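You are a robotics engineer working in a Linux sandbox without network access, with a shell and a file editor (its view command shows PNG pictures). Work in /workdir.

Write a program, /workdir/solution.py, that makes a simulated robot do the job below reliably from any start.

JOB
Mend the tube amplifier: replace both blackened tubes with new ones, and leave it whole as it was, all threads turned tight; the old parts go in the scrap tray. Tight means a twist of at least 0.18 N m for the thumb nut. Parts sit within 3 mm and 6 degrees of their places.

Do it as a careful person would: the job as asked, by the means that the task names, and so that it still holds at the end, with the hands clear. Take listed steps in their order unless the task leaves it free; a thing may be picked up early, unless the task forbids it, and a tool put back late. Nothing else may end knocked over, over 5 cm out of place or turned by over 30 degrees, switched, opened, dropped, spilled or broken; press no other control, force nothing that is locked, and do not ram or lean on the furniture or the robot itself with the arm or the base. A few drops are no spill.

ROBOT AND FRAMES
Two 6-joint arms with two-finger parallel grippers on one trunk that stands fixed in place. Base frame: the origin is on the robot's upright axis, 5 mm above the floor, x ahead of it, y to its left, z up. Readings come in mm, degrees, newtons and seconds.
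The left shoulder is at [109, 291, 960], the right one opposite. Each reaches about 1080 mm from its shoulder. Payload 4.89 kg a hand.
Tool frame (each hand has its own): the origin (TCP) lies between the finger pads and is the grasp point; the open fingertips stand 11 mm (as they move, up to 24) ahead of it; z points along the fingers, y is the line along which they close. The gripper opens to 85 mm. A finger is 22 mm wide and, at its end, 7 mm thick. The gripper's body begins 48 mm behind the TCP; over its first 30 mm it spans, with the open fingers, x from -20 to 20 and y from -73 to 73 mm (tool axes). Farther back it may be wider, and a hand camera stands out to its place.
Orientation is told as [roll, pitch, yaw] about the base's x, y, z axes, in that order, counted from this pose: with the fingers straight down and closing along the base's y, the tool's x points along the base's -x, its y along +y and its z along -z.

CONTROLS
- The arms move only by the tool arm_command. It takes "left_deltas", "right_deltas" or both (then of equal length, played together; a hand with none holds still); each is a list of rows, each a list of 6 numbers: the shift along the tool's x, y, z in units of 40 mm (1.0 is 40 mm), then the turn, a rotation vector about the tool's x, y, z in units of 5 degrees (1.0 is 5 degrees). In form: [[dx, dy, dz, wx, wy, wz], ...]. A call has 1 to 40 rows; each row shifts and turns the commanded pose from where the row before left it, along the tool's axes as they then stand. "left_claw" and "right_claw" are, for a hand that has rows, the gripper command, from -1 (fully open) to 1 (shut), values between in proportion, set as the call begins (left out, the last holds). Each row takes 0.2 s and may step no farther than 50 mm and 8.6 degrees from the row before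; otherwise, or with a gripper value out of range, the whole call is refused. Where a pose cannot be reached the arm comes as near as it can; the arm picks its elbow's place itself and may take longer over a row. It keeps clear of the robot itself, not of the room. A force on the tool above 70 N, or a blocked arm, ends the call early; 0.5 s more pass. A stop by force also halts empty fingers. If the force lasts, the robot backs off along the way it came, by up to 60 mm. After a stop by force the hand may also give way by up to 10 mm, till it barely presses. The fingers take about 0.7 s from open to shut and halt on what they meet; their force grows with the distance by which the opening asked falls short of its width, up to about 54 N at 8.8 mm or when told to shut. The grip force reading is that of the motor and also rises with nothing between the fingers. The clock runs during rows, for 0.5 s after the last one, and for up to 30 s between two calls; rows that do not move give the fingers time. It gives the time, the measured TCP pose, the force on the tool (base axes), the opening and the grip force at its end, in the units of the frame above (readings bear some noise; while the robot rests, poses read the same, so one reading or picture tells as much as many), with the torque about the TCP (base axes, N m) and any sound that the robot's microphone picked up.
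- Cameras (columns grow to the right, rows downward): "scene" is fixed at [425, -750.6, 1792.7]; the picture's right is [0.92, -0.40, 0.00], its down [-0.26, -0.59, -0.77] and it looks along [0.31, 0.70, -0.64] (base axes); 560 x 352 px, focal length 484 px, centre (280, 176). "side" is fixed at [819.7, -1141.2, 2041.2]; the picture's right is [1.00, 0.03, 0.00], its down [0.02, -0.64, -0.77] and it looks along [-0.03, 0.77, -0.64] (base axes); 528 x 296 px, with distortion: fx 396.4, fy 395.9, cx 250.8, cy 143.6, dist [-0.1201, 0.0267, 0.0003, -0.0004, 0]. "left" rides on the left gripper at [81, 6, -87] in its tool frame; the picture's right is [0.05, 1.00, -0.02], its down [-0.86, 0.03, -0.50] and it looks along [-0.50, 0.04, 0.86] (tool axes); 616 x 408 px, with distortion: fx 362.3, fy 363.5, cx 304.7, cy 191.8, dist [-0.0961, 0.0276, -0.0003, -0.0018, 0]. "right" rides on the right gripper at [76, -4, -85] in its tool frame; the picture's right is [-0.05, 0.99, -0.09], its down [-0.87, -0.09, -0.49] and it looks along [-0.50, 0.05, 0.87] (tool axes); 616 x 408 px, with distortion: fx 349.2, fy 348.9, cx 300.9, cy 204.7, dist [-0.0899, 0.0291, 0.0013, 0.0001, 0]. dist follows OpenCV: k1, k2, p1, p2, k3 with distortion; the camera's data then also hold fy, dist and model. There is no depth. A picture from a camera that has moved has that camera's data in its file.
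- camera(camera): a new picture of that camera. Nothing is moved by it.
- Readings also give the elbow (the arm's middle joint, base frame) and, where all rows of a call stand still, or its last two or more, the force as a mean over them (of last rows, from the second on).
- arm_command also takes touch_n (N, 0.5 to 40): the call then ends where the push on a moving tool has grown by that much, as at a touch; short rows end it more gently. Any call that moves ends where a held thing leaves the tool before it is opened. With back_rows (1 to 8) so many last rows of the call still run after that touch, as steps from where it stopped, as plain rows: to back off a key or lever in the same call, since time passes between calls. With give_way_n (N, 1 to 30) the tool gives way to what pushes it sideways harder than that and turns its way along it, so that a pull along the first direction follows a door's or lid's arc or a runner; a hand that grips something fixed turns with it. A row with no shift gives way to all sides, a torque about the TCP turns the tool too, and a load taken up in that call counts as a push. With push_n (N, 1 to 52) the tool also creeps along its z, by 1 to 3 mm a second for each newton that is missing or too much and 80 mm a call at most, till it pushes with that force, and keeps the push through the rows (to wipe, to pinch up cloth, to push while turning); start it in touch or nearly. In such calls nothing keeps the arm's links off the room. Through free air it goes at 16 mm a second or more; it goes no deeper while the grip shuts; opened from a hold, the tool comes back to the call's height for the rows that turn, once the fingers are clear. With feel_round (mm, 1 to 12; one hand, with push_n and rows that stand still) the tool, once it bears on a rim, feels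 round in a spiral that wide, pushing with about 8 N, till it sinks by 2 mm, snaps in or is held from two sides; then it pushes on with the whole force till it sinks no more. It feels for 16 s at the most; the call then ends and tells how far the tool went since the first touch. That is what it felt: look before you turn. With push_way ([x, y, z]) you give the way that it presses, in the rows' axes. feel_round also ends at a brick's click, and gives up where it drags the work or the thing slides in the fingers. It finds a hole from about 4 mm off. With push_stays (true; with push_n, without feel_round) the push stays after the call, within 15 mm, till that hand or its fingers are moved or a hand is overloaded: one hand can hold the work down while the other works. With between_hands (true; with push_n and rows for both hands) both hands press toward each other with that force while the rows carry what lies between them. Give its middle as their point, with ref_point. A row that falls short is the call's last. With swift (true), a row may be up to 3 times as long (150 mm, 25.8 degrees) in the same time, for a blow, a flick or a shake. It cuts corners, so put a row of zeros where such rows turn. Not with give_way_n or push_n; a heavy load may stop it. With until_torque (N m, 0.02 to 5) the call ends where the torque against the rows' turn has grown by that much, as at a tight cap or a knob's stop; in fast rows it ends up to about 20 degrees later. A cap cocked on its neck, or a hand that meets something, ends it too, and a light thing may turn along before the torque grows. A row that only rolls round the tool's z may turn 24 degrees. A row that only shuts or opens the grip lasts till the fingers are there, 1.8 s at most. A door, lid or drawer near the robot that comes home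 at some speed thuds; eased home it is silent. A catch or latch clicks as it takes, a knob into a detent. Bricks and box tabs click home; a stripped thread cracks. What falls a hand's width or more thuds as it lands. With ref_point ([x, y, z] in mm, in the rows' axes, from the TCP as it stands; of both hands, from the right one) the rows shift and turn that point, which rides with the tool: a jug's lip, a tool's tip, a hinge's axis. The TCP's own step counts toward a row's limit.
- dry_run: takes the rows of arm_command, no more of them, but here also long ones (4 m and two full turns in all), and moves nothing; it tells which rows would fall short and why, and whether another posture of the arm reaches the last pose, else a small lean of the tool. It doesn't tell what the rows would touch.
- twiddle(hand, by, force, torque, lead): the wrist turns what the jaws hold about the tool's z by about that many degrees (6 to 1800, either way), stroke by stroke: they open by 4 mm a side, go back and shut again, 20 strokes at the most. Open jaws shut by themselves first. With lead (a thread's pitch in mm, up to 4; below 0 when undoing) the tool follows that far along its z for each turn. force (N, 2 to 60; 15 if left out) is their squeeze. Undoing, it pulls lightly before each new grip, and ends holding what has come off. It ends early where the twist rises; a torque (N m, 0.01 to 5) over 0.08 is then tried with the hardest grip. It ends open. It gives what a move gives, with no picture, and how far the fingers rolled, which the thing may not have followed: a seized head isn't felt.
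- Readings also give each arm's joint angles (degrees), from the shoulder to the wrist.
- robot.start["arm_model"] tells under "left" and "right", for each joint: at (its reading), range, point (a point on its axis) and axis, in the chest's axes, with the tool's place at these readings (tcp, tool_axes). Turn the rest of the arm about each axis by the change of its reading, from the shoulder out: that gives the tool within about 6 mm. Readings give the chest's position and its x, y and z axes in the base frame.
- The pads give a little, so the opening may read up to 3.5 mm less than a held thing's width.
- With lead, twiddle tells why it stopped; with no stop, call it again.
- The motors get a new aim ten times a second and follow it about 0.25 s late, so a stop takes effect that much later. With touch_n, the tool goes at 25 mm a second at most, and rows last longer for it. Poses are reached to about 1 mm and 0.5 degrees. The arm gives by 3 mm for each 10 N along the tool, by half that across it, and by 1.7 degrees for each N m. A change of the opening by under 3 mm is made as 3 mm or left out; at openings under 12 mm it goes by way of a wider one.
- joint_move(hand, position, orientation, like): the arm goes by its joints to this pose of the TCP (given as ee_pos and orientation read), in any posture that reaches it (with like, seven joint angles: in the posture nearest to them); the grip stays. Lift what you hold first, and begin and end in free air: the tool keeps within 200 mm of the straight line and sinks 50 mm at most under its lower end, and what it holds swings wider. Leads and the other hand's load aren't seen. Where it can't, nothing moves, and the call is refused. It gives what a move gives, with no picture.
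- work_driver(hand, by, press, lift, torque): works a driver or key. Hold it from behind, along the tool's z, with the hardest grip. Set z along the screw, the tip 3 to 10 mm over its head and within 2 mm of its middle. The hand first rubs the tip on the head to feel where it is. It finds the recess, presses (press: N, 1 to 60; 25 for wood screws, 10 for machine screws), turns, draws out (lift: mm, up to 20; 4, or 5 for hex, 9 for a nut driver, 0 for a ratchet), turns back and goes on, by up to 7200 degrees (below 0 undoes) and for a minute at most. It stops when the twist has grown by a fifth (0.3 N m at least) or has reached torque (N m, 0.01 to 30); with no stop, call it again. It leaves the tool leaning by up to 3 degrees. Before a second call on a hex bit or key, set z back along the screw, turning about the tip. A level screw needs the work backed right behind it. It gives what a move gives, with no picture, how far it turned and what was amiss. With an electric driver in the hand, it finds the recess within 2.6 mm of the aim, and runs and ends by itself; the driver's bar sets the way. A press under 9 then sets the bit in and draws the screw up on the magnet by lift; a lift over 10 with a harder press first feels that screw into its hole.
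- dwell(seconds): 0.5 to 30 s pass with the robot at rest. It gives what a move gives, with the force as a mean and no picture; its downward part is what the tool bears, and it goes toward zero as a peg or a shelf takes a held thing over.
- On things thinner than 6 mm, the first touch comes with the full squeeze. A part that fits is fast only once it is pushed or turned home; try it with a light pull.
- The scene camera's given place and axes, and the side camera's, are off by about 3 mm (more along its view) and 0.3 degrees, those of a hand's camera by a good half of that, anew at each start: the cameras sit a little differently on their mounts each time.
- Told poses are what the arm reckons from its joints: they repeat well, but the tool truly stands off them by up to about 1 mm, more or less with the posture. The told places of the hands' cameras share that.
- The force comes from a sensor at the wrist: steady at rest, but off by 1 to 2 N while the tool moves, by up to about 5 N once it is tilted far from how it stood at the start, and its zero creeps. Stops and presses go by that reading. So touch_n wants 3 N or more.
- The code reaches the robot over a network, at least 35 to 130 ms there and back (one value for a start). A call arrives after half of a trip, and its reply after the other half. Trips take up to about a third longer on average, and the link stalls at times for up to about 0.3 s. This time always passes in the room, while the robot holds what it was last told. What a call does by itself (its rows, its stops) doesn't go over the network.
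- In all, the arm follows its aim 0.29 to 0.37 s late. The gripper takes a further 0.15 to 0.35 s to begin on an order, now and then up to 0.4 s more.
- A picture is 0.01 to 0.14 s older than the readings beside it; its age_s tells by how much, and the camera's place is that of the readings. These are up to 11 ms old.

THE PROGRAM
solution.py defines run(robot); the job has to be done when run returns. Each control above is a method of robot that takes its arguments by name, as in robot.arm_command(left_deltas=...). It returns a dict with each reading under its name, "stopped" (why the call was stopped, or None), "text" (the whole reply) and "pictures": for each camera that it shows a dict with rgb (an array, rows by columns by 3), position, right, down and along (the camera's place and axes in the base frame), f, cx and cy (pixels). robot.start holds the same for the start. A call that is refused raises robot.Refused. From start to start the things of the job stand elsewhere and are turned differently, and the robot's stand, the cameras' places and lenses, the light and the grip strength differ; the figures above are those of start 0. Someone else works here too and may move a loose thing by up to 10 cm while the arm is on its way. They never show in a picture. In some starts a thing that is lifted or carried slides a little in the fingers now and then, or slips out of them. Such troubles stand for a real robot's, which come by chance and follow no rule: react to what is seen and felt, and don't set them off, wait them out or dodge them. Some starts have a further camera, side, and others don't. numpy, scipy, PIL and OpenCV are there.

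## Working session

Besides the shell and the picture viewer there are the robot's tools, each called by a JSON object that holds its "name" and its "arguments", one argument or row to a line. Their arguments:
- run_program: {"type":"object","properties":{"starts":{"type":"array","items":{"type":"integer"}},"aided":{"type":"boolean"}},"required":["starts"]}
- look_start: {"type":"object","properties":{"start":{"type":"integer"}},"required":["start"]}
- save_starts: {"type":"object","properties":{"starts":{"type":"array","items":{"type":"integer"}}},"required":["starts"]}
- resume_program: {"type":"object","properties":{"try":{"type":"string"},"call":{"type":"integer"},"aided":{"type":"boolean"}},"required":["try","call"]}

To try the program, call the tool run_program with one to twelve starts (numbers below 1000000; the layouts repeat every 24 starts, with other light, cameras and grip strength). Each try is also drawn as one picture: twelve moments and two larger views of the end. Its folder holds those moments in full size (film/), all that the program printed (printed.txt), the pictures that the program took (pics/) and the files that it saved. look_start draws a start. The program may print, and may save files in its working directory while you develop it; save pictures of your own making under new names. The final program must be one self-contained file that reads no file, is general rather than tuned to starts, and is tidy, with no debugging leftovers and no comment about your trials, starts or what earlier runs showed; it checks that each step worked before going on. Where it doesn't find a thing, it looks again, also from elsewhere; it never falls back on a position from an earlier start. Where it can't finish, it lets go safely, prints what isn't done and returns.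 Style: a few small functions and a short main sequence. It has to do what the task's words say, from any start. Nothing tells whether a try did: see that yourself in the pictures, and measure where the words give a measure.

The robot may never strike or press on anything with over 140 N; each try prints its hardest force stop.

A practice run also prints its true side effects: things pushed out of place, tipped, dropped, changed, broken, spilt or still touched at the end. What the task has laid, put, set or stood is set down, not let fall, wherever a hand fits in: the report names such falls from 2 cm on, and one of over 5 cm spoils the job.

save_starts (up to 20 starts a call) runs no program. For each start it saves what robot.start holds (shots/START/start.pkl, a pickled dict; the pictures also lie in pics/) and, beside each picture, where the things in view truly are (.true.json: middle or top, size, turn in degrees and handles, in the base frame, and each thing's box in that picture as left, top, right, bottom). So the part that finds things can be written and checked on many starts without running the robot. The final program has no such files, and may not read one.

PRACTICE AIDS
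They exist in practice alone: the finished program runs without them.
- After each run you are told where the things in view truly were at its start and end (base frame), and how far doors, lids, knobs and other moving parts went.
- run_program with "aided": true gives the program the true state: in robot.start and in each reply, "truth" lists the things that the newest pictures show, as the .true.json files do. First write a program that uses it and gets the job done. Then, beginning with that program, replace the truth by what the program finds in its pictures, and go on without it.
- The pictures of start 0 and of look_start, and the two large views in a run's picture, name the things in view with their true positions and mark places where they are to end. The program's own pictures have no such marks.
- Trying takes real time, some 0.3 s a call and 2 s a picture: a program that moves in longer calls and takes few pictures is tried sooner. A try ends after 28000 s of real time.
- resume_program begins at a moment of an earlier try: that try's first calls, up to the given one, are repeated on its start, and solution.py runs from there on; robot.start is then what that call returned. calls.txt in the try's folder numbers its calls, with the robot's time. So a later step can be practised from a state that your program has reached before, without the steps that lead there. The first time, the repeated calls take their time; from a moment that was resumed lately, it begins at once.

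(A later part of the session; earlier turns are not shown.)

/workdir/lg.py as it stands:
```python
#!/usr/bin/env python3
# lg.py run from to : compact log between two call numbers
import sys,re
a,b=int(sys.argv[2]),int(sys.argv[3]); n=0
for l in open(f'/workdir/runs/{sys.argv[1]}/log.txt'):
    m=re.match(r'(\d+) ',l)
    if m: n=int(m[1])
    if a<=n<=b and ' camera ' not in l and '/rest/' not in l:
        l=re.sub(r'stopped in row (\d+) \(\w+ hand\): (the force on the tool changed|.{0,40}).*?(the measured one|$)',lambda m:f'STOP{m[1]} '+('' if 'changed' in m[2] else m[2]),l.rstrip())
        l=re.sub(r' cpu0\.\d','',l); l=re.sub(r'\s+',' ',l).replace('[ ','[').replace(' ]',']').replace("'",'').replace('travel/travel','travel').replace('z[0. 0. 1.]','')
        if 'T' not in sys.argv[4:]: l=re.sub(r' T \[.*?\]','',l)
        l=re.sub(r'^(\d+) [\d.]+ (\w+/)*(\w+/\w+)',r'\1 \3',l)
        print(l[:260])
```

View /workdir/runs/019_start0/film.png

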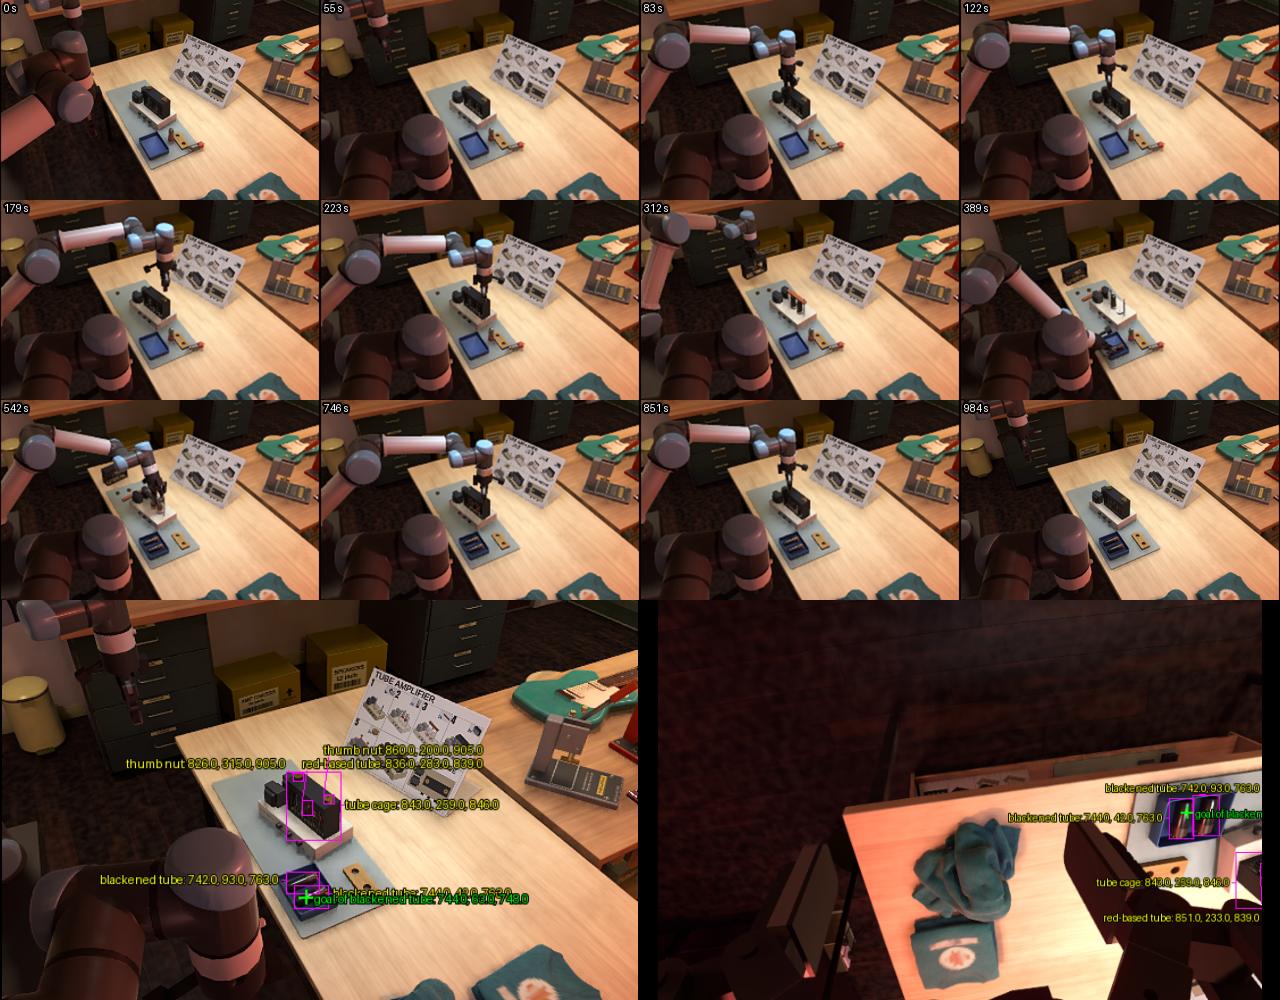

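```bash
cd /workdir && ./lg.py 019_start5 136 296
```

```text
 refit retainer bar 1.00 [746.9 484.4 760.4] y91.1 z[-0. -0. 1.]
==== STEP 4 scrap blackened tube call 136 t 306.8
137 travel/call l 9 W85.0 -> [754.7 263.7 992.2] [0.1 0. -53.3] F [0. -0.4 -0.1] w 85.0 g 0.1
139 travel/call l 15 W85.0 -> [751.3 246.8 992.4] [0.2 -0.1 56.2] F [-0.3 -0.7 0.] w 85.0 g 0.1
 refit chassis 0.85 [758.8 244.8 802.4] y1.4 
 refit chassis 0.83 [759.2 244.7 802.3] y1.4 
 measure_chassis [759. 244.7 802.4] y1.3  cpu1.5
 plan blackened tube -5.3 left slant 60 take [-34. 52.9 130.3] put [-29.3 -6.6 11.5] at [670.3 49.4 771.4] y176.0 z[1. -0.07 0.]
141 travel/call l 12 W37.2 -> [759.9 175.2 930.5] [-0.6 -60. 91.7] F [-1.5 -0.8 -0.3] w 37.1 g 0.1
 refit blackened tube 0.83 [759.3 219.5 823.4] y-2.7 z[-0.01 0.02 1.]
 plan blackened tube -5.3 left slant 60 take [-34. 52.9 130.3] put [-29.3 -6.6 11.5] at [670.3 49.4 771.4] y176.0 z[1. -0.07 0.]
143 travel/call l 3 W37.2 -> [760.1 207.4 907.2] [0.3 -59.9 90.9] F [-1.1 -1.7 -0.4] w 36.7 g 0.0
144 lower/call l 12 {touch_n: 4} -> [760.3 205.1 872.2] [0.3 -59.9 90.9] F [-0.7 -1. 0.1] w 36.7 g 0.0
145 move/call l 2 -> [760.2 206.2 872.2] [-0.6 -59.9 92.2] F [-1. -1.1 -0.2] w 36.7 g 0.1
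146 move/call l 2 -> [759.2 206.1 872.3] [0.2 -60.3 91.1] F [-0.6 -1. -0.2] w 36.7 g 0.1
147 move/call l 2 -> [760.4 206.1 872.2] [0.1 -59.7 91.3] F [-1.4 -0.8 -0.5] w 36.7 g 0.0
148 grip/call l 1 W22.2 -> [759.8 206.1 872.4] [0.2 -59.7 91.2] F [-0.8 -4. -0.3] w 28.9 g 39.6
149 grip/call l 1 W0.0 -> [759.8 206.1 872.4] [0.2 -59.7 91.2] F [-0.8 -4. -0.2] w 28.9 g 65.5
150 move/call l 2 {swift: True} -> [760.2 207. 942.3] [0.1 -59.7 91.3] F [-0.7 -1.3 -0.9] w 28.9 g 65.3 pop
 take part in tool [35.1 -0.1 34.8] y0.1 z[-0.86 0. -0.5]
151 travel/call l 23 -> [717.7 46.3 823.1] [0.4 30.3 -4.] F [-3. -1.5 -0.9] w 28.9 g 65.4
 check_hold True 0.92 part in tool [34.1 0. 36.5] y0.1 z[-0.83 0.01 -0.55]
153 move/call l 2 -> [718.4 45.7 822.4] [0.1 33.6 -4.1] F [-2.8 -1.5 -1.4] w 28.9 g 65.5
154 lower/call l 26 {touch_n: 4} -> [719.3 45.8 781.4] [0.1 33.5 -4.1] F [-3.1 -1.5 0.4] w 28.9 g 65.1 STOP15 
155 grip/call l 1 W36.2 -> [719.3 45.8 781.4] [0.1 33.5 -4.6] F [-3.2 -1.5 -0.1] w 36.3 g 0.1
156 move/call l 4 -> [719. 45.5 821.5] [0.1 33.5 -4.6] F [-3.3 -1.5 -1.1] w 36.3 g 0.1
157 move/call l 3 -> [738.5 44.3 850.5] [-0.3 32.7 -4.8] F [-3.1 -1.1 -0.7] w 36.3 g 0.1
 refit blackened tube 0.91 [671.3 46.9 769.2] y176.3 z[1. -0.08 0.02]
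159 travel/call l 6 W85.0 -> [651.7 66.7 971.3] [-0.2 0.1 1.6] F [-0.2 -0.9 -0.1] w 85.0 g 0.2
 spot scrap tray 1.00 [692.3 66.7 782.5] y86.6 
==== STEP 5 scrap blackened tube call 160 t 349.5
161 travel/call l 8 W85.0 -> [753.9 264.4 993.] [0.3 -0.3 -53.7] F [-0.4 -1. -0.3] w 85.0 g 0.1
163 travel/call l 15 W85.0 -> [751.8 246.7 992.8] [0.2 -0.1 56.2] F [-0.4 -0.5 -0.1] w 85.0 g 0.1
 refit chassis 0.90 [758.8 244.5 802.5] y1.4 
 refit chassis 0.88 [759.1 244.6 802.5] y1.4 
 measure_chassis [758.9 244.6 802.6] y1.4  cpu1.5
 plan blackened tube -4.7 left slant 30 take [4.1 29.7 81.8] put [-35.5 -6.4 8.8] at [672.7 89.8 771.6] y176.6 z[0.91 -0.05 0.41]
165 travel/call l 6 W37.2 -> [749.9 247.7 947.9] [-0.1 -29.9 71.6] F [0. -1.1 -0.4] w 36.7 g 0.0
 refit blackened tube 0.84 [758.2 271.2 825.] y1.4 z[-0. 0.01 1.]
 plan blackened tube -4.7 left slant 30 take [4.1 29.7 81.8] put [-35.5 -6.4 8.8] at [672.7 89.8 771.6] y176.6 z[0.91 -0.05 0.41]
167 travel/call l 3 W37.2 -> [756.4 264.1 912.3] [0. -29.8 71.1] F [0. -1.2 0.2] w 36.7 g 0.1
168 lower/call l 11 {touch_n: 4} -> [755.5 264.6 877.4] [0.2 -30.1 71.4] F [0. -0.7 0.1] w 36.7 g 0.0
169 move/call l 2 -> [756.4 264.1 877.4] [0.2 -30.1 71.4] F [-0.1 -1.2 0.5] w 36.7 g 0.0
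170 move/call l 2 -> [756.4 264.2 877.5] [0.2 -30.1 71.4] F [0.1 -1.2 0.4] w 36.7 g 0.0
171 grip/call l 1 W22.2 -> [755.8 264.2 877.8] [-0.5 -29.9 71.3] F [-0.9 -0.5 0.3] w 29.2 g 39.7
172 grip/call l 1 W0.0 -> [755.8 264.2 877.8] [-0.5 -29.9 71.3] F [-0.6 -0.4 0.3] w 28.9 g 64.6
173 move/call l 2 {swift: True} -> [755.9 264.4 947.8] [-0.5 -29.9 71.3] F [0.2 -1.1 -1.5] w 28.9 g 65.0 pop
 take part in tool [20.3 0.2 49.5] y-0.4 z[-0.5 -0.01 -0.87]
174 travel/call l 22 -> [718.3 86.8 839.5] [-0.6 36.2 -3.4] F [-2.9 -1.7 -1.] w 28.9 g 65.1
 check_hold True 0.82 part in tool [20.1 0. 47.5] y-0.3 z[-0.43 -0. -0.9]
176 move/call l 2 -> [718.8 87.4 834.4] [-0.3 40.5 -3.2] F [-3.1 -1.2 -0.9] w 28.9 g 65.0
177 lower/call l 26 {touch_n: 4} -> [718.4 87.4 797.7] [-0.4 40.8 -3.5] F [-3.8 -0.7 0.3] w 28.9 g 65.2 STOP11 
178 grip/call l 1 W36.2 -> [718.3 87.4 797.7] [-0.2 40.3 -3.4] F [-3.3 -1.4 -0.1] w 36.3 g 0.0
179 move/call l 4 -> [718.8 87.2 837.5] [-0.2 40.3 -3.4] F [-2.8 -1.5 -1.2] w 36.3 g 0.1
180 move/call l 3 -> [740.3 87. 865.6] [-2.7 35.9 -5.] F [-3.4 -1.1 -0.8] w 36.3 g 0.0
 refit blackened tube 0.57 [677.4 88. 774.9] y174.7 z[0.92 -0.06 0.39]
182 travel/call l 6 W85.0 -> [651.3 67.6 971.] [-0.1 -0.3 1.4] F [-0.3 -0.3 -0.1] w 85.0 g 0.0
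 spot scrap tray 1.00 [692.1 66.8 782.6] y86.4 
==== STEP 6 mount new tube call 183 t 387.4
184 travel/call l 8 W85.0 -> [753.9 264.5 992.8] [0. 0.3 -53.6] F [-0.6 -1.4 0.] w 85.0 g 0.0
186 travel/call l 15 W85.0 -> [751.9 247.1 992.1] [-0.1 0.1 56.3] F [-0.1 -0.2 -0.5] w 85.0 g 0.1
 refit chassis 0.95 [758.8 244.6 802.7] y1.4 
 refit chassis 0.89 [759.1 244.6 802.8] y1.4 
 measure_chassis [758.9 244.6 802.8] y1.4  cpu1.3
 plan new tube ()
 plan new tube -17.6 left slant 75 take [4.1 16.3 -141.2] put [5.2 14.1 -110.4] at [710.9 -163.3 767.1] y31.4 z[-0.85 -0.52 0.]
188 travel/call l 31 W37.2 -> [811.4 114.9 855.9] [-10.4 13.3 -158.6] F [0. -0.6 0.2] w 37.4 g 0.0
 refit new tube 0.74 [829.8 140.7 762.5] y25.9 z[-0.9 -0.43 0.03]
 plan new tube -35.3 left slant 55 take [18.5 29.6 -141.9] put [45.4 35.2 29.6] at [758.3 270.9 825.] y-148.6 
 plan new tube -14.7 left slant 45 take [26.1 36.9 -143.7] put [10.6 44. -105.] at [710.9 -163.3 767.1] y31.4 z[-0.85 -0.52 0.]
190 travel/call l 5 W37.2 -> [778.6 113.2 817.] [-13.4 42.4 -164.1] F [2.9 -0.3 0.1] w 37.4 g 0.0
191 lower/call l 19 {touch_n: 4} -> [778.3 112.8 783.4] [-13.4 42.4 -164.1] F [1.7 -1.6 0.5] w 37.4 g 0.1 STOP12 
192 move/call l 2 -> [779.6 113. 785.2] [-13.9 42.4 -164.] F [2.1 -0.8 -0.1] w 37.4 g 0.0
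193 move/call l 2 -> [778.5 112.9 786.5] [-13.9 42.4 -164.5] F [2.5 -0.8 0.3] w 37.4 g 0.2
194 move/call l 2 -> [778.8 112.7 785.4] [-13.3 42.3 -163.6] F [2.3 -0.7 -0.2] w 37.4 g 0.0
195 grip/call l 1 W22.2 -> [778.7 112.7 785.4] [-13.3 42.4 -163.6] F [2.2 -0.6 -0.4] w 28.9 g 39.7
196 move/call l 5 -> [778.7 113.2 825.1] [-13.3 42.3 -163.6] F [2.4 -1. -0.9] w 28.9 g 39.3
 take part in tool [26.6 0.6 56.6] y0.3 z[-0.71 -0.01 -0.71]
197 travel/call l 12 -> [660. -193.4 828.2] [0.4 44.9 -148.3] F [2.4 -0.5 -0.7] w 28.9 g 39.2
 check_hold True 0.92 part in tool [29.2 0.7 54.6] y0.3 z[-0.69 -0.02 -0.72]
199 move/call l 2 -> [660.3 -194.3 823.7] [0.5 46.5 -147.2] F [2.4 -0.8 -0.3] w 28.9 g 40.1
200 lower/call l 27 {touch_n: 4} -> [659.9 -195.3 776.3] [0.5 46.5 -147.2] F [2.8 -0.2 0.6] w 28.9 g 39.3 STOP20 
201 grip/call l 1 W36.2 -> [659.9 -195.2 776.2] [-0.1 46.7 -147.7] F [2.7 -0.4 0.2] w 36.7 g 0.0
202 move/call l 4 -> [660.1 -195. 816.2] [-0.1 46.6 -147.7] F [2.9 -0.3 -0.6] w 36.7 g 0.1
203 move/call l 3 -> [639.2 -208.4 840.6] [-0.1 46.7 -147.7] F [3.4 0. -0.1] w 36.7 g 0.0
 refit new tube 0.91 [710.5 -163.8 757.4] y36.5 z[-0.85 -0.52 0.02]
205 travel/call l 18 W85.0 -> [753.8 264.7 990.9] [-0.4 -0.1 -53.6] F [-0.3 -0.9 -1.] w 85.0 g 0.0
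207 travel/call l 15 W85.0 -> [751.4 246.3 992.] [0.1 0. 56.6] F [-0.6 -0.4 -0.6] w 85.0 g 0.1
 refit chassis 0.94 [758.9 244.3 803.] y1.4 
 refit chassis 0.90 [759.1 244.8 802.6] y1.4 
 measure_chassis [758.9 244.6 802.9] y1.4  cpu1.4
 plan new tube -2.9 left slant 45 take [10.9 42.8 -105.8] put [-12.2 -43.7 -107.3] at [758.3 270.9 825.1] y91.4 
209 travel/call l 29 W37.2 -> [646. -202.3 833.7] [0.3 43.9 -148.7] F [2.6 -1.1 0.3] w 36.7 g 0.1
 refit new tube 0.89 [711.2 -163.4 756.3] y34.3 z[-0.85 -0.52 0.03]
 plan new tube -2.9 left slant 45 take [10.9 41.9 -106.] put [-12.2 -43.7 -107.3] at [758.3 270.9 825.1] y91.4 
211 travel/call l 3 W37.2 -> [668.1 -189.6 803.4] [-0.1 43.3 -148.9] F [3. -1.5 0.2] w 36.7 g 0.0
212 lower/call l 19 {touch_n: 4} -> [667.9 -189.6 765.8] [-0.3 42.8 -149.] F [2.8 -0.6 0.5] w 36.7 g 0.0 STOP14 
213 move/call l 2 -> [667.7 -189.6 767.5] [-0.1 43.3 -148.9] F [2.3 -0.8 -0.3] w 36.7 g 0.0
214 move/call l 2 -> [667.7 -189.6 768.5] [-0.1 43.3 -148.9] F [2.8 -0.5 -0.2] w 36.7 g 0.0
215 move/call l 2 -> [667.8 -189.5 768.7] [0.3 42.6 -148.6] F [2.8 -0.6 -0.1] w 36.7 g 0.1
216 grip/call l 1 W22.2 -> [667.7 -189.6 768.7] [0.3 42.7 -148.6] F [3. -0.4 2.4] w 28.9 g 39.3
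217 move/call l 5 -> [667.8 -189.1 808.1] [0.3 42.6 -148.6] F [2.8 -0.1 -1.4] w 28.9 g 39.5
 take part in tool [28.9 0.1 43.6] y0.3 z[-0.71 0. -0.7]
218 travel/call l 26 -> [755.7 281.8 971.8] [0. -45.2 -88.3] F [0.6 -1.3 -1.] w 28.9 g 39.7
 check_hold True 0.89 part in tool [29.1 -0.2 43.1] y0.3 z[-0.7 0. -0.71]
220 move/call l 2 -> [758. 280.8 971.2] [-0.1 -44.7 -88.3] F [1.1 -1.5 -1.] w 28.9 g 39.3
221 lower/call l 20 {touch_n: 4} -> [758.1 280.2 892.8] [0.5 -44.7 -88.7] F [1.4 -1. -1.6] w 28.9 g 38.9
222 move/call l 2 -> [758.1 280.2 893.7] [0.5 -44.7 -88.7] F [1.5 -1.1 -1.6] w 28.9 g 38.6
223 move/call l 2 -> [758.1 280.1 892.6] [-0.2 -44.7 -88.2] F [1.9 -1.3 -1.2] w 28.9 g 39.5
224 move/call l 2 -> [758.1 281.1 893.3] [0.5 -44.7 -88.7] F [1.2 -1.3 -1.5] w 28.9 g 39.3
225 lower/call l 11 {touch_n: 4} -> [758.4 281. 887.8] [0.6 -44.7 -88.7] F [1.4 -1.6 0.2] w 28.9 g 39.3 STOP4 
226 press/call l 10 {push_n: 10, feel_round: 4} -> [758. 280.6 877.7] [0.1 -45.1 -88.6] F [1. -1.6 0.7] w 28.9 g 39.9 STOP10 it sank and bears again, or is held from
 TEXT left joints allow a turn about the tools z of: [60.0, -280.0] | the left tool went since the first touch: [-0.4, -0.4, -9.8] | STOP10 it sank and bears again, or is held from
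227 press/call l 10 {push_n: 35} -> [757.9 283.8 875.7] [0.1 -46.3 -88.7] F [-7.4 3.8 31.] w 28.9 g 40.0 snap
228 move/call l 4 -> [758. 283.7 875.8] [0.1 -46.1 -88.7] F [-3.2 5.4 7.7] w 28.9 g 39.5
229 move/call l 2 -> [758. 283.6 875.8] [0. -45.9 -88.7] F [-2. 5.7 3.2] w 28.9 g 39.4
230 move/call l 2 -> [758. 283.6 875.8] [0. -45.7 -88.6] F [-0.8 6. -1.3] w 28.9 g 39.9
231 move/call l 9 {touch_n: 5} -> [758. 283.5 875.8] [0. -45.6 -88.6] F [1.2 -1. -1.4] w 28.9 g 39.1 STOP5 
232 grip/call l 1 W36.2 -> [758. 283.6 875.9] [0. -45.7 -88.6] F [1.6 -1.5 -0.8] w 36.3 g 0.0
233 move/call l 4 -> [757.7 283.4 916.2] [0. -45.6 -88.6] F [0.7 -1.9 -0.7] w 36.3 g 0.1
234 move/call l 3 -> [757.4 308.2 940.4] [0. -45.7 -88.6] F [1.2 -1. -1.5] w 36.3 g 0.1
 refit new tube 0.80 [758.4 271.3 825.2] y83.4 z[-0. -0.02 1.]
==== STEP 7 mount new tube call 235 t 498.0
236 travel/call l 9 W85.0 -> [753.9 263.5 993.8] [-0.1 -0.1 -53.6] F [-1. -0.8 -0.2] w 85.0 g 0.1
238 travel/call l 15 W85.0 -> [751.2 247.6 993.3] [0.2 0.2 56.2] F [-0.2 -0.4 -0.4] w 85.0 g 0.0
 refit chassis 0.88 [758.9 244.3 802.9] y1.4 
 refit chassis 0.85 [759.2 244.6 802.6] y1.4 
 measure_chassis [759. 244.5 802.9] y1.4  cpu1.6
 plan new tube -2.7 left slant 55 take [30.6 18.1 -152.3] put [-28.4 49.3 125.5] at [759.6 218.1 825.1] y-88.6 
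240 travel/call l 32 W37.2 -> [755.5 -65.2 841.4] [-0.3 35.1 -177.8] F [3. 0. -0.2] w 37.4 g 0.1
 refit new tube 0.90 [818.1 -63.7 758.7] y3.7 z[-1. -0.06 0.04]
 plan new tube -2.7 left slant 55 take [28.4 17.5 -151.] put [-28.4 49.3 125.5] at [759.6 218.1 825.1] y-88.6 
242 travel/call l 3 W37.2 -> [770. -66.6 806.9] [-0.1 33. -176.7] F [2.3 -0.9 0.2] w 37.4 g 0.3
243 lower/call l 19 {touch_n: 4} -> [769.9 -67. 768.2] [-0.2 33.2 -176.8] F [2.8 -1.7 0.7] w 37.4 g 0.0 STOP16 
244 move/call l 2 -> [769.6 -66.2 770.] [0.1 32.7 -177.2] F [2.2 -2.3 -1.9] w 37.1 g 0.1
245 move/call l 2 -> [769.8 -66.8 771.] [0.2 33.2 -176.7] F [3.6 -2.3 -1.1] w 37.1 g 0.1
246 move/call l 2 -> [770. -66. 770.7] [0.1 33.2 -176.7] F [3.5 -2.5 -0.7] w 37.4 g 0.1
247 grip/call l 1 W22.2 -> [769.9 -65.9 770.5] [-0.5 33.1 -177.] F [2.5 -0.8 0.] w 29.2 g 39.7
248 move/call l 5 -> [769.8 -65.9 810.3] [-0.5 33.1 -177.] F [2.4 -0.8 -1.5] w 29.2 g 39.5
 take part in tool [33.9 0.7 36.2] y-0.7 z[-0.82 -0. -0.58]
249 travel/call l 39 -> [760.5 209.7 967.7] [0.2 -54.6 90.9] F [-0.4 -1.2 -0.3] w 28.9 g 39.3
 check_hold True 0.65 part in tool [33.4 -0.2 37.1] y-0.6 z[-0.78 -0.02 -0.62]
251 move/call l 2 -> [759.9 210. 970.] [-2.1 -51.5 92.4] F [-0.9 -0.8 -1.] w 28.9 g 38.7
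252 lower/call l 20 {touch_n: 4} -> [757.3 210.6 891.] [-1.2 -51.4 91.8] F [-0.9 -1.7 -0.4] w 28.9 g 38.9
253 move/call l 2 -> [758.7 209.8 890.7] [-1.2 -51.4 92.3] F [-1.1 -1.1 0.] w 28.9 g 38.7
254 move/call l 2 -> [759.6 211.2 891.7] [-1.3 -50.9 91.9] F [-1. -1.1 -0.5] w 28.9 g 38.9
255 move/call l 2 -> [758.4 210.1 891.6] [-2. -51.6 92.4] F [-0.9 -1.7 -0.5] w 28.9 g 38.5
256 lower/call l 11 {touch_n: 4} -> [759. 209.5 886.8] [-1.3 -51.5 91.8] F [-0.6 -1.3 0.9] w 28.9 g 38.7 STOP4 
257 press/call l 10 {push_n: 10, feel_round: 4} -> [758.2 209.6 877.] [-1.9 -52.4 92.7] F [-0.8 -1.2 1.6] w 28.9 g 38.9 STOP10 it sank and bears again, or is held from
 TEXT left joints allow a turn about the tools z of: [290.0, -50.0] | the left tool went since the first touch: [-0.3, 0.4, -9.5] | STOP10 it sank and bears again, or is held from
258 press/call l 10 {push_n: 35} -> [758.5 208.6 875.8] [-1.9 -53.6 92.6] F [-5.4 -1.9 32.9] w 28.9 g 39.0
259 move/call l 4 -> [758.5 209.5 876.1] [-2.1 -52.8 92.7] F [-2.3 -1.6 11.9] w 28.9 g 39.1
260 move/call l 2 -> [758.3 209.9 876.6] [-2.1 -52.3 92.8] F [-1.3 -2.1 3.4] w 28.9 g 38.9
261 move/call l 2 -> [758.2 210. 877.3] [-2.2 -52.1 92.8] F [-0.3 -3.3 1.1] w 28.9 g 39.3
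262 move/call l 9 {touch_n: 5} -> [758.3 210. 882.6] [-2.1 -52.2 92.8] F [-0.1 -1.5 -1.4] w 28.9 g 38.7
263 lower/call l 8 {touch_n: 4} -> [758.8 209.8 891.4] [-1.3 -51. 92.1] F [-0.9 -1.1 -0.7] w 28.9 g 38.6
264 lower/call l 11 {touch_n: 4} -> [758.7 210.5 877.6] [-1.2 -51.8 92.] F [-1.8 -1. 1.] w 28.9 g 38.4 STOP8 
265 press/call l 10 {push_n: 50} -> [759.5 205.3 874.5] [-1.2 -53.5 91.7] F [-5.9 -6.8 48.6] w 28.9 g 38.8 snap
266 move/call l 5 -> [759.5 205.6 874.7] [-1.1 -52.6 91.7] F [1.3 -11.9 14.9] w 28.9 g 39.1
267 move/call l 3 -> [759.4 205.8 874.8] [-1. -52.2 91.5] F [3. -13. 2.9] w 28.9 g 38.5
268 move/call l 2 -> [759.3 205.9 874.8] [-1. -52.1 91.5] F [3.7 -13.4 0.3] w 28.9 g 38.5
269 move/call l 9 {touch_n: 5} -> [759.3 205.9 874.8] [-1. -52. 91.4] F [-1.4 -1.6 0.1] w 28.9 g 38.9 STOP4 
270 grip/call l 1 W36.2 -> [759.3 205.9 874.9] [-1. -52. 91.4] F [-1.3 -0.7 0.1] w 36.7 g 0.1
271 move/call l 4 -> [759.4 206.1 915.1] [-1. -52. 91.4] F [-1.3 -1.3 -0.2] w 36.7 g 0.0
272 move/call l 3 -> [759.1 178.3 936.6] [-1. -52. 91.4] F [-1.2 -1.2 -0.6] w 36.7 g 0.2
 refit new tube 0.79 [759.5 218.1 825.] y-80.6 z[0. 0.01 1.]
==== STEP 8 mount retainer bar call 273 t 578.9
274 travel/call l 24 W85.0 -> [753.9 264.4 993.5] [0.1 0. -53.7] F [0.2 -1.2 -0.3] w 85.0 g 0.1
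276 travel/call l 15 W85.0 -> [751.9 246.1 993.3] [0.3 0.1 56.1] F [-0.4 -1.1 -0.1] w 85.0 g 0.1
 refit chassis 0.81 [758.8 245. 802.9] y1.4 
 refit chassis 0.82 [759. 245. 802.7] y1.4 
 measure_chassis [758.9 245. 802.7] y1.4  cpu1.7
 plan retainer bar -1.5 left slant 0 take [0.1 0. -15.4] put [0. -0. -85.3] at [758.9 245. 903.] y1.4 
278 travel/call l 10 W33.7 -> [746.7 484. 850.7] [-0.3 -0.4 1.4] F [-0.1 -0.7 -0.5] w 33.9 g 0.0
 refit retainer bar 1.00 [747.1 484.6 760.1] y91.2 z[-0. -0. 1.]
 plan retainer bar -1.6 left slant 0 take [0.1 0. -15.4] put [0. -0. -85.3] at [758.9 245. 903.] y1.4 
280 travel/call l 3 W33.7 -> [746.8 485. 811.6] [0.1 -0.2 1.] F [0.1 -0.8 0.1] w 33.9 g 0.1
281 lower/call l 20 {touch_n: 4} -> [746.9 483.8 773.4] [0.1 -0.2 1.4] F [-0.1 -1.2 0.6] w 33.9 g 0.2 STOP14 
282 move/call l 2 -> [747.1 484.9 775.7] [0. 0.3 0.9] F [-0.6 -0.9 0.5] w 33.9 g 0.0
283 move/call l 2 -> [747. 484.9 775.6] [0.1 -0.2 1.4] F [-0.5 -0.7 -0.1] w 33.9 g 0.0
284 grip/call l 1 W14.7 -> [746.9 484.9 775.7] [0.1 -0.2 1.4] F [-1. -1. 0.5] w 21.4 g 39.6
285 move/call l 5 -> [747.2 484.8 816.] [0.1 -0.2 1.4] F [-0.5 -0.7 -0.6] w 21.4 g 39.5
 take part in tool [-0.1 -0.3 15.9] y90.2 z[-0. 0. -1.]
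286 travel/call l 17 -> [759. 244.6 963.3] [-0.1 -0.2 -88.2] F [-0.5 -0.4 -0.4] w 21.4 g 39.9
 check_hold True 0.94 part in tool [-0.1 -0. 15.] y90.1 z[-0. 0. -1.]
288 move/call l 2 -> [759. 245.5 963.3] [-0.1 -0.2 -88.7] F [-0.3 -1.1 0.] w 21.4 g 39.8
289 lower/call l 7 {touch_n: 4} -> [758.3 245.2 949.5] [0.4 -0.1 -88.7] F [-0.6 -1. -0.2] w 21.4 g 40.0
290 move/call l 2 -> [759.1 244.8 948.4] [-0.1 -0.2 -88.2] F [0. -0.5 -0.3] w 21.4 g 40.2
291 move/call l 2 -> [759.1 244.9 949.2] [-0.1 -0.2 -88.7] F [-0.7 -0.8 -0.4] w 21.4 g 39.5
292 lower/call l 13 {touch_n: 4} -> [759.3 244.6 917.4] [0.3 -0.2 -88.7] F [-0.3 -1.2 1.3] w 21.4 g 39.5 STOP13 
293 grip/call l 1 W28.7 -> [759.3 244.6 917.4] [0.3 -0.2 -88.7] F [-0.1 -0.9 0.4] w 28.5 g 0.1
294 move/call l 4 -> [759.3 245. 957.6] [0.4 -0.2 -88.7] F [0.2 -1. -0.7] w 28.5 g 0.0
295 move/call l 3 -> [759.1 244.9 992.5] [0.3 -0.2 -88.7] F [-0.3 -1.1 -0.2] w 28.5 g 0.0
 refit retainer bar 0.87 [759.6 245.2 903.2] y1.2 
==== STEP 9 mount cage call 296 t 622.5
```

{"name": "run_program", "arguments": {
  "starts": [2,14,4,13],
  "aided": true
}}

```text
start 2: the program ran to its end; ended at 1044 s after 463 calls; force stops 0; side effects: none; picture: runs/020_start2/film.png
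truly, at the start (base frame, mm): tube cage middle [855.0, 86.0, 844.0], turned -113.0 degrees; red-based tube middle [1068.0, -90.0, 752.0], turned -1.0 degrees; red-based tube middle [924.0, -142.0, 760.0], turned 90.0 degrees; thumb nut middle [878.0, 139.0, 901.0], turned -162.0 degrees; thumb nut middle [832.0, 33.0, 901.0], turned -112.0 degrees; blackened tube middle [865.0, 109.0, 837.0], turned -113.0 degrees; blackened tube middle [845.0, 63.0, 837.0], turned -113.0 degrees; scrap tray top [767.0, -170.0, 749.0], turned -126.0 degrees; amplifier chassis middle [865.0, 122.0, 825.0], turned -113.0 degrees
truly, at the end (base frame, mm): tube cage middle [855.0, 86.0, 844.0], turned -114.0 degrees; red-based tube middle [843.0, 63.0, 837.0], turned 147.0 degrees; red-based tube middle [864.0, 109.0, 837.0], turned 55.0 degrees; thumb nut middle [877.0, 139.0, 901.0], turned -91.0 degrees; thumb nut middle [830.0, 33.0, 901.0], turned -45.0 degrees; blackened tube middle [747.0, -192.0, 764.0], turned -123.0 degrees; blackened tube middle [779.0, -145.0, 764.0], turned 44.0 degrees; scrap tray top [766.0, -170.0, 749.0], turned -126.0 degrees
[249 542s] Trying anew, as the fingers have missed the new tube
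[407 914s] Trying anew, as the fingers have missed the thumb nut
[462 1039s] done to step 11

start 14: the program ran to its end; ended at 1026 s after 436 calls; force stops 0; side effects: none; picture: runs/020_start14/film.png
truly, at the start (base frame, mm): tube cage middle [828.0, 338.0, 860.0], turned -105.0 degrees; red-based tube middle [1084.0, 324.0, 762.0], turned 3.0 degrees; red-based tube middle [866.0, 69.0, 771.0], turned 19.0 degrees; thumb nut middle [844.0, 397.0, 920.0], turned -28.0 degrees; thumb nut middle [812.0, 279.0, 920.0], turned -144.0 degrees; blackened tube middle [835.0, 363.0, 852.0], turned -105.0 degrees; blackened tube middle [821.0, 312.0, 852.0], turned -105.0 degrees; scrap tray top [743.0, 180.0, 759.0], turned -104.0 degrees; teal band t-shirt middle [742.0, -235.0, 778.0], its own corners (two of the hem, then the upper outer ends) [[663.0, -231.0, 748.0], [736.0, -230.0, 748.0], [781.0, -338.0, 747.0], [696.0, -152.0, 747.0]], the middle of its top edge [823.0, -266.0, 751.0], 20% lying open
truly, at the end (base frame, mm): tube cage middle [829.0, 335.0, 860.0], turned -105.0 degrees; red-based tube middle [821.0, 311.0, 852.0], turned 65.0 degrees; red-based tube middle [836.0, 362.0, 852.0], turned 66.0 degrees; thumb nut middle [845.0, 395.0, 919.0], turned -43.0 degrees; thumb nut middle [812.0, 277.0, 919.0], turned 166.0 degrees; blackened tube middle [752.0, 209.0, 775.0], turned -114.0 degrees; blackened tube middle [737.0, 156.0, 775.0], turned 66.0 degrees; scrap tray top [744.0, 180.0, 759.0], turned -104.0 degrees
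[435 1022s] done to step 11

start 4: the program ran to its end; ended at 1044 s after 445 calls; force stops 0; side effects: none; picture: runs/020_start4/film.png
truly, at the start (base frame, mm): tube cage middle [870.0, 170.0, 852.0], turned -75.0 degrees; red-based tube middle [942.0, -53.0, 761.0], turned 175.0 degrees; red-based tube middle [927.0, -146.0, 761.0], turned -125.0 degrees; thumb nut middle [855.0, 230.0, 912.0], turned 122.0 degrees; thumb nut middle [886.0, 110.0, 912.0], turned -75.0 degrees; blackened tube middle [863.0, 196.0, 844.0], turned -75.0 degrees; blackened tube middle [877.0, 144.0, 844.0], turned -75.0 degrees; scrap tray top [773.0, -60.0, 749.0], turned -66.0 degrees
truly, at the end (base frame, mm): tube cage middle [870.0, 168.0, 851.0], turned -76.0 degrees; red-based tube middle [876.0, 143.0, 844.0], turned -40.0 degrees; red-based tube middle [863.0, 195.0, 844.0], turned -96.0 degrees; thumb nut middle [854.0, 229.0, 912.0], turned 133.0 degrees; thumb nut middle [885.0, 109.0, 912.0], turned -30.0 degrees; blackened tube middle [760.0, -33.0, 765.0], turned 117.0 degrees; blackened tube middle [781.0, -81.0, 765.0], turned 52.0 degrees; scrap tray top [772.0, -59.0, 749.0], turned -66.0 degrees
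[444 1040s] done to step 11

start 13: the program ran to its end; ended at 2656 s after 1003 calls; force stops 0; side effects: none; picture: runs/020_start13/film.png
truly, at the start (base frame, mm): tube cage middle [509.0, 738.0, 840.0], turned -45.0 degrees; red-based tube middle [580.0, 632.0, 755.0], turned 159.0 degrees; red-based tube middle [741.0, 718.0, 747.0], turned -99.0 degrees; thumb nut middle [469.0, 779.0, 896.0], turned 120.0 degrees; thumb nut middle [550.0, 697.0, 896.0], turned -45.0 degrees; blackened tube middle [492.0, 756.0, 832.0], turned -45.0 degrees; blackened tube middle [527.0, 720.0, 832.0], turned -45.0 degrees; scrap tray top [614.0, 511.0, 745.0], turned -125.0 degrees; amplifier chassis middle [479.0, 761.0, 821.0], turned -45.0 degrees; scrap tray middle [614.0, 511.0, 757.0], turned -125.0 degrees
truly, at the end (base frame, mm): tube cage middle [506.0, 733.0, 840.0], turned -47.0 degrees; red-based tube middle [489.0, 751.0, 832.0], turned 142.0 degrees; red-based tube middle [523.0, 714.0, 832.0], turned 33.0 degrees; thumb nut middle [467.0, 775.0, 900.0], turned 35.0 degrees; thumb nut middle [545.0, 690.0, 896.0], turned 107.0 degrees; blackened tube middle [597.0, 526.0, 760.0], turned -114.0 degrees; blackened tube middle [634.0, 500.0, 760.0], turned -25.0 degrees; scrap tray top [614.0, 511.0, 745.0], turned -125.0 degrees; amplifier chassis middle [477.0, 756.0, 821.0], turned -48.0 degrees; repair board middle [454.0, 753.0, 743.0], turned -50.0 degrees; scrap tray middle [614.0, 511.0, 757.0], turned -125.0 degrees; amplifier leaflet middle [771.0, 1041.0, 865.0], turned -49.0 degrees
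[380 906s] Trying anew, as the thumb nut does not come tight on the cage
[443 1052s] Trying anew, as the thumb nut does not take the thread
[499 1248s] Trying anew, as the thumb nut does not come tight on the cage
[563 1392s] Trying anew, as the thumb nut does not take the thread
[619 1583s] Trying anew, as the thumb nut does not come tight on the cage
[636 1613s] Trying anew, as the fingers have missed the thumb nut
[657 1660s] Trying anew, as the thumb nut is not seen in the fingers
[738 1905s] Trying anew, as the thumb nut does not come tight on the cage
[880 2317s] Trying anew, as the thumb nut does not come tight on the cage
[915 2391s] Trying anew, as stopped in row 1 (left hand): the held thing left the tool; the commanded pose is now the measured one
[946 2457s] Trying anew, as stopped in row 3 (left hand): the held thing left the tool; the commanded pose is now the measured one
[955 2474s] Trying anew, as neither hand can get at the thumb nut
[961 2496s] Trying anew, as neither hand can get at the thumb nut
[967 2519s] Trying anew, as neither hand can get at the thumb nut
[973 2542s] Trying anew, as neither hand can get at the thumb nut
[979 2565s] Trying anew, as neither hand can get at the thumb nut
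[985 2588s] Trying anew, as neither hand can get at the thumb nut
[991 2610s] Trying anew, as neither hand can get at the thumb nut
[997 2633s] Trying anew, as neither hand can get at the thumb nut
[1003 2656s] Trying anew, as neither hand can get at the thumb nut
[1003 2656s] FAILED Traceback (most recent call last):
  File "solution.py", line 1419, in run
    work(bench, action, part)
    ~~~~^^^^^^^^^^^^^^^^^^^^^
  File "solution.py", line 1326, in work
    raise Trouble("the %s cannot be brought to its place" % part.name)
<run_path>.Trouble: the thumb nut cannot be brought to its place
```

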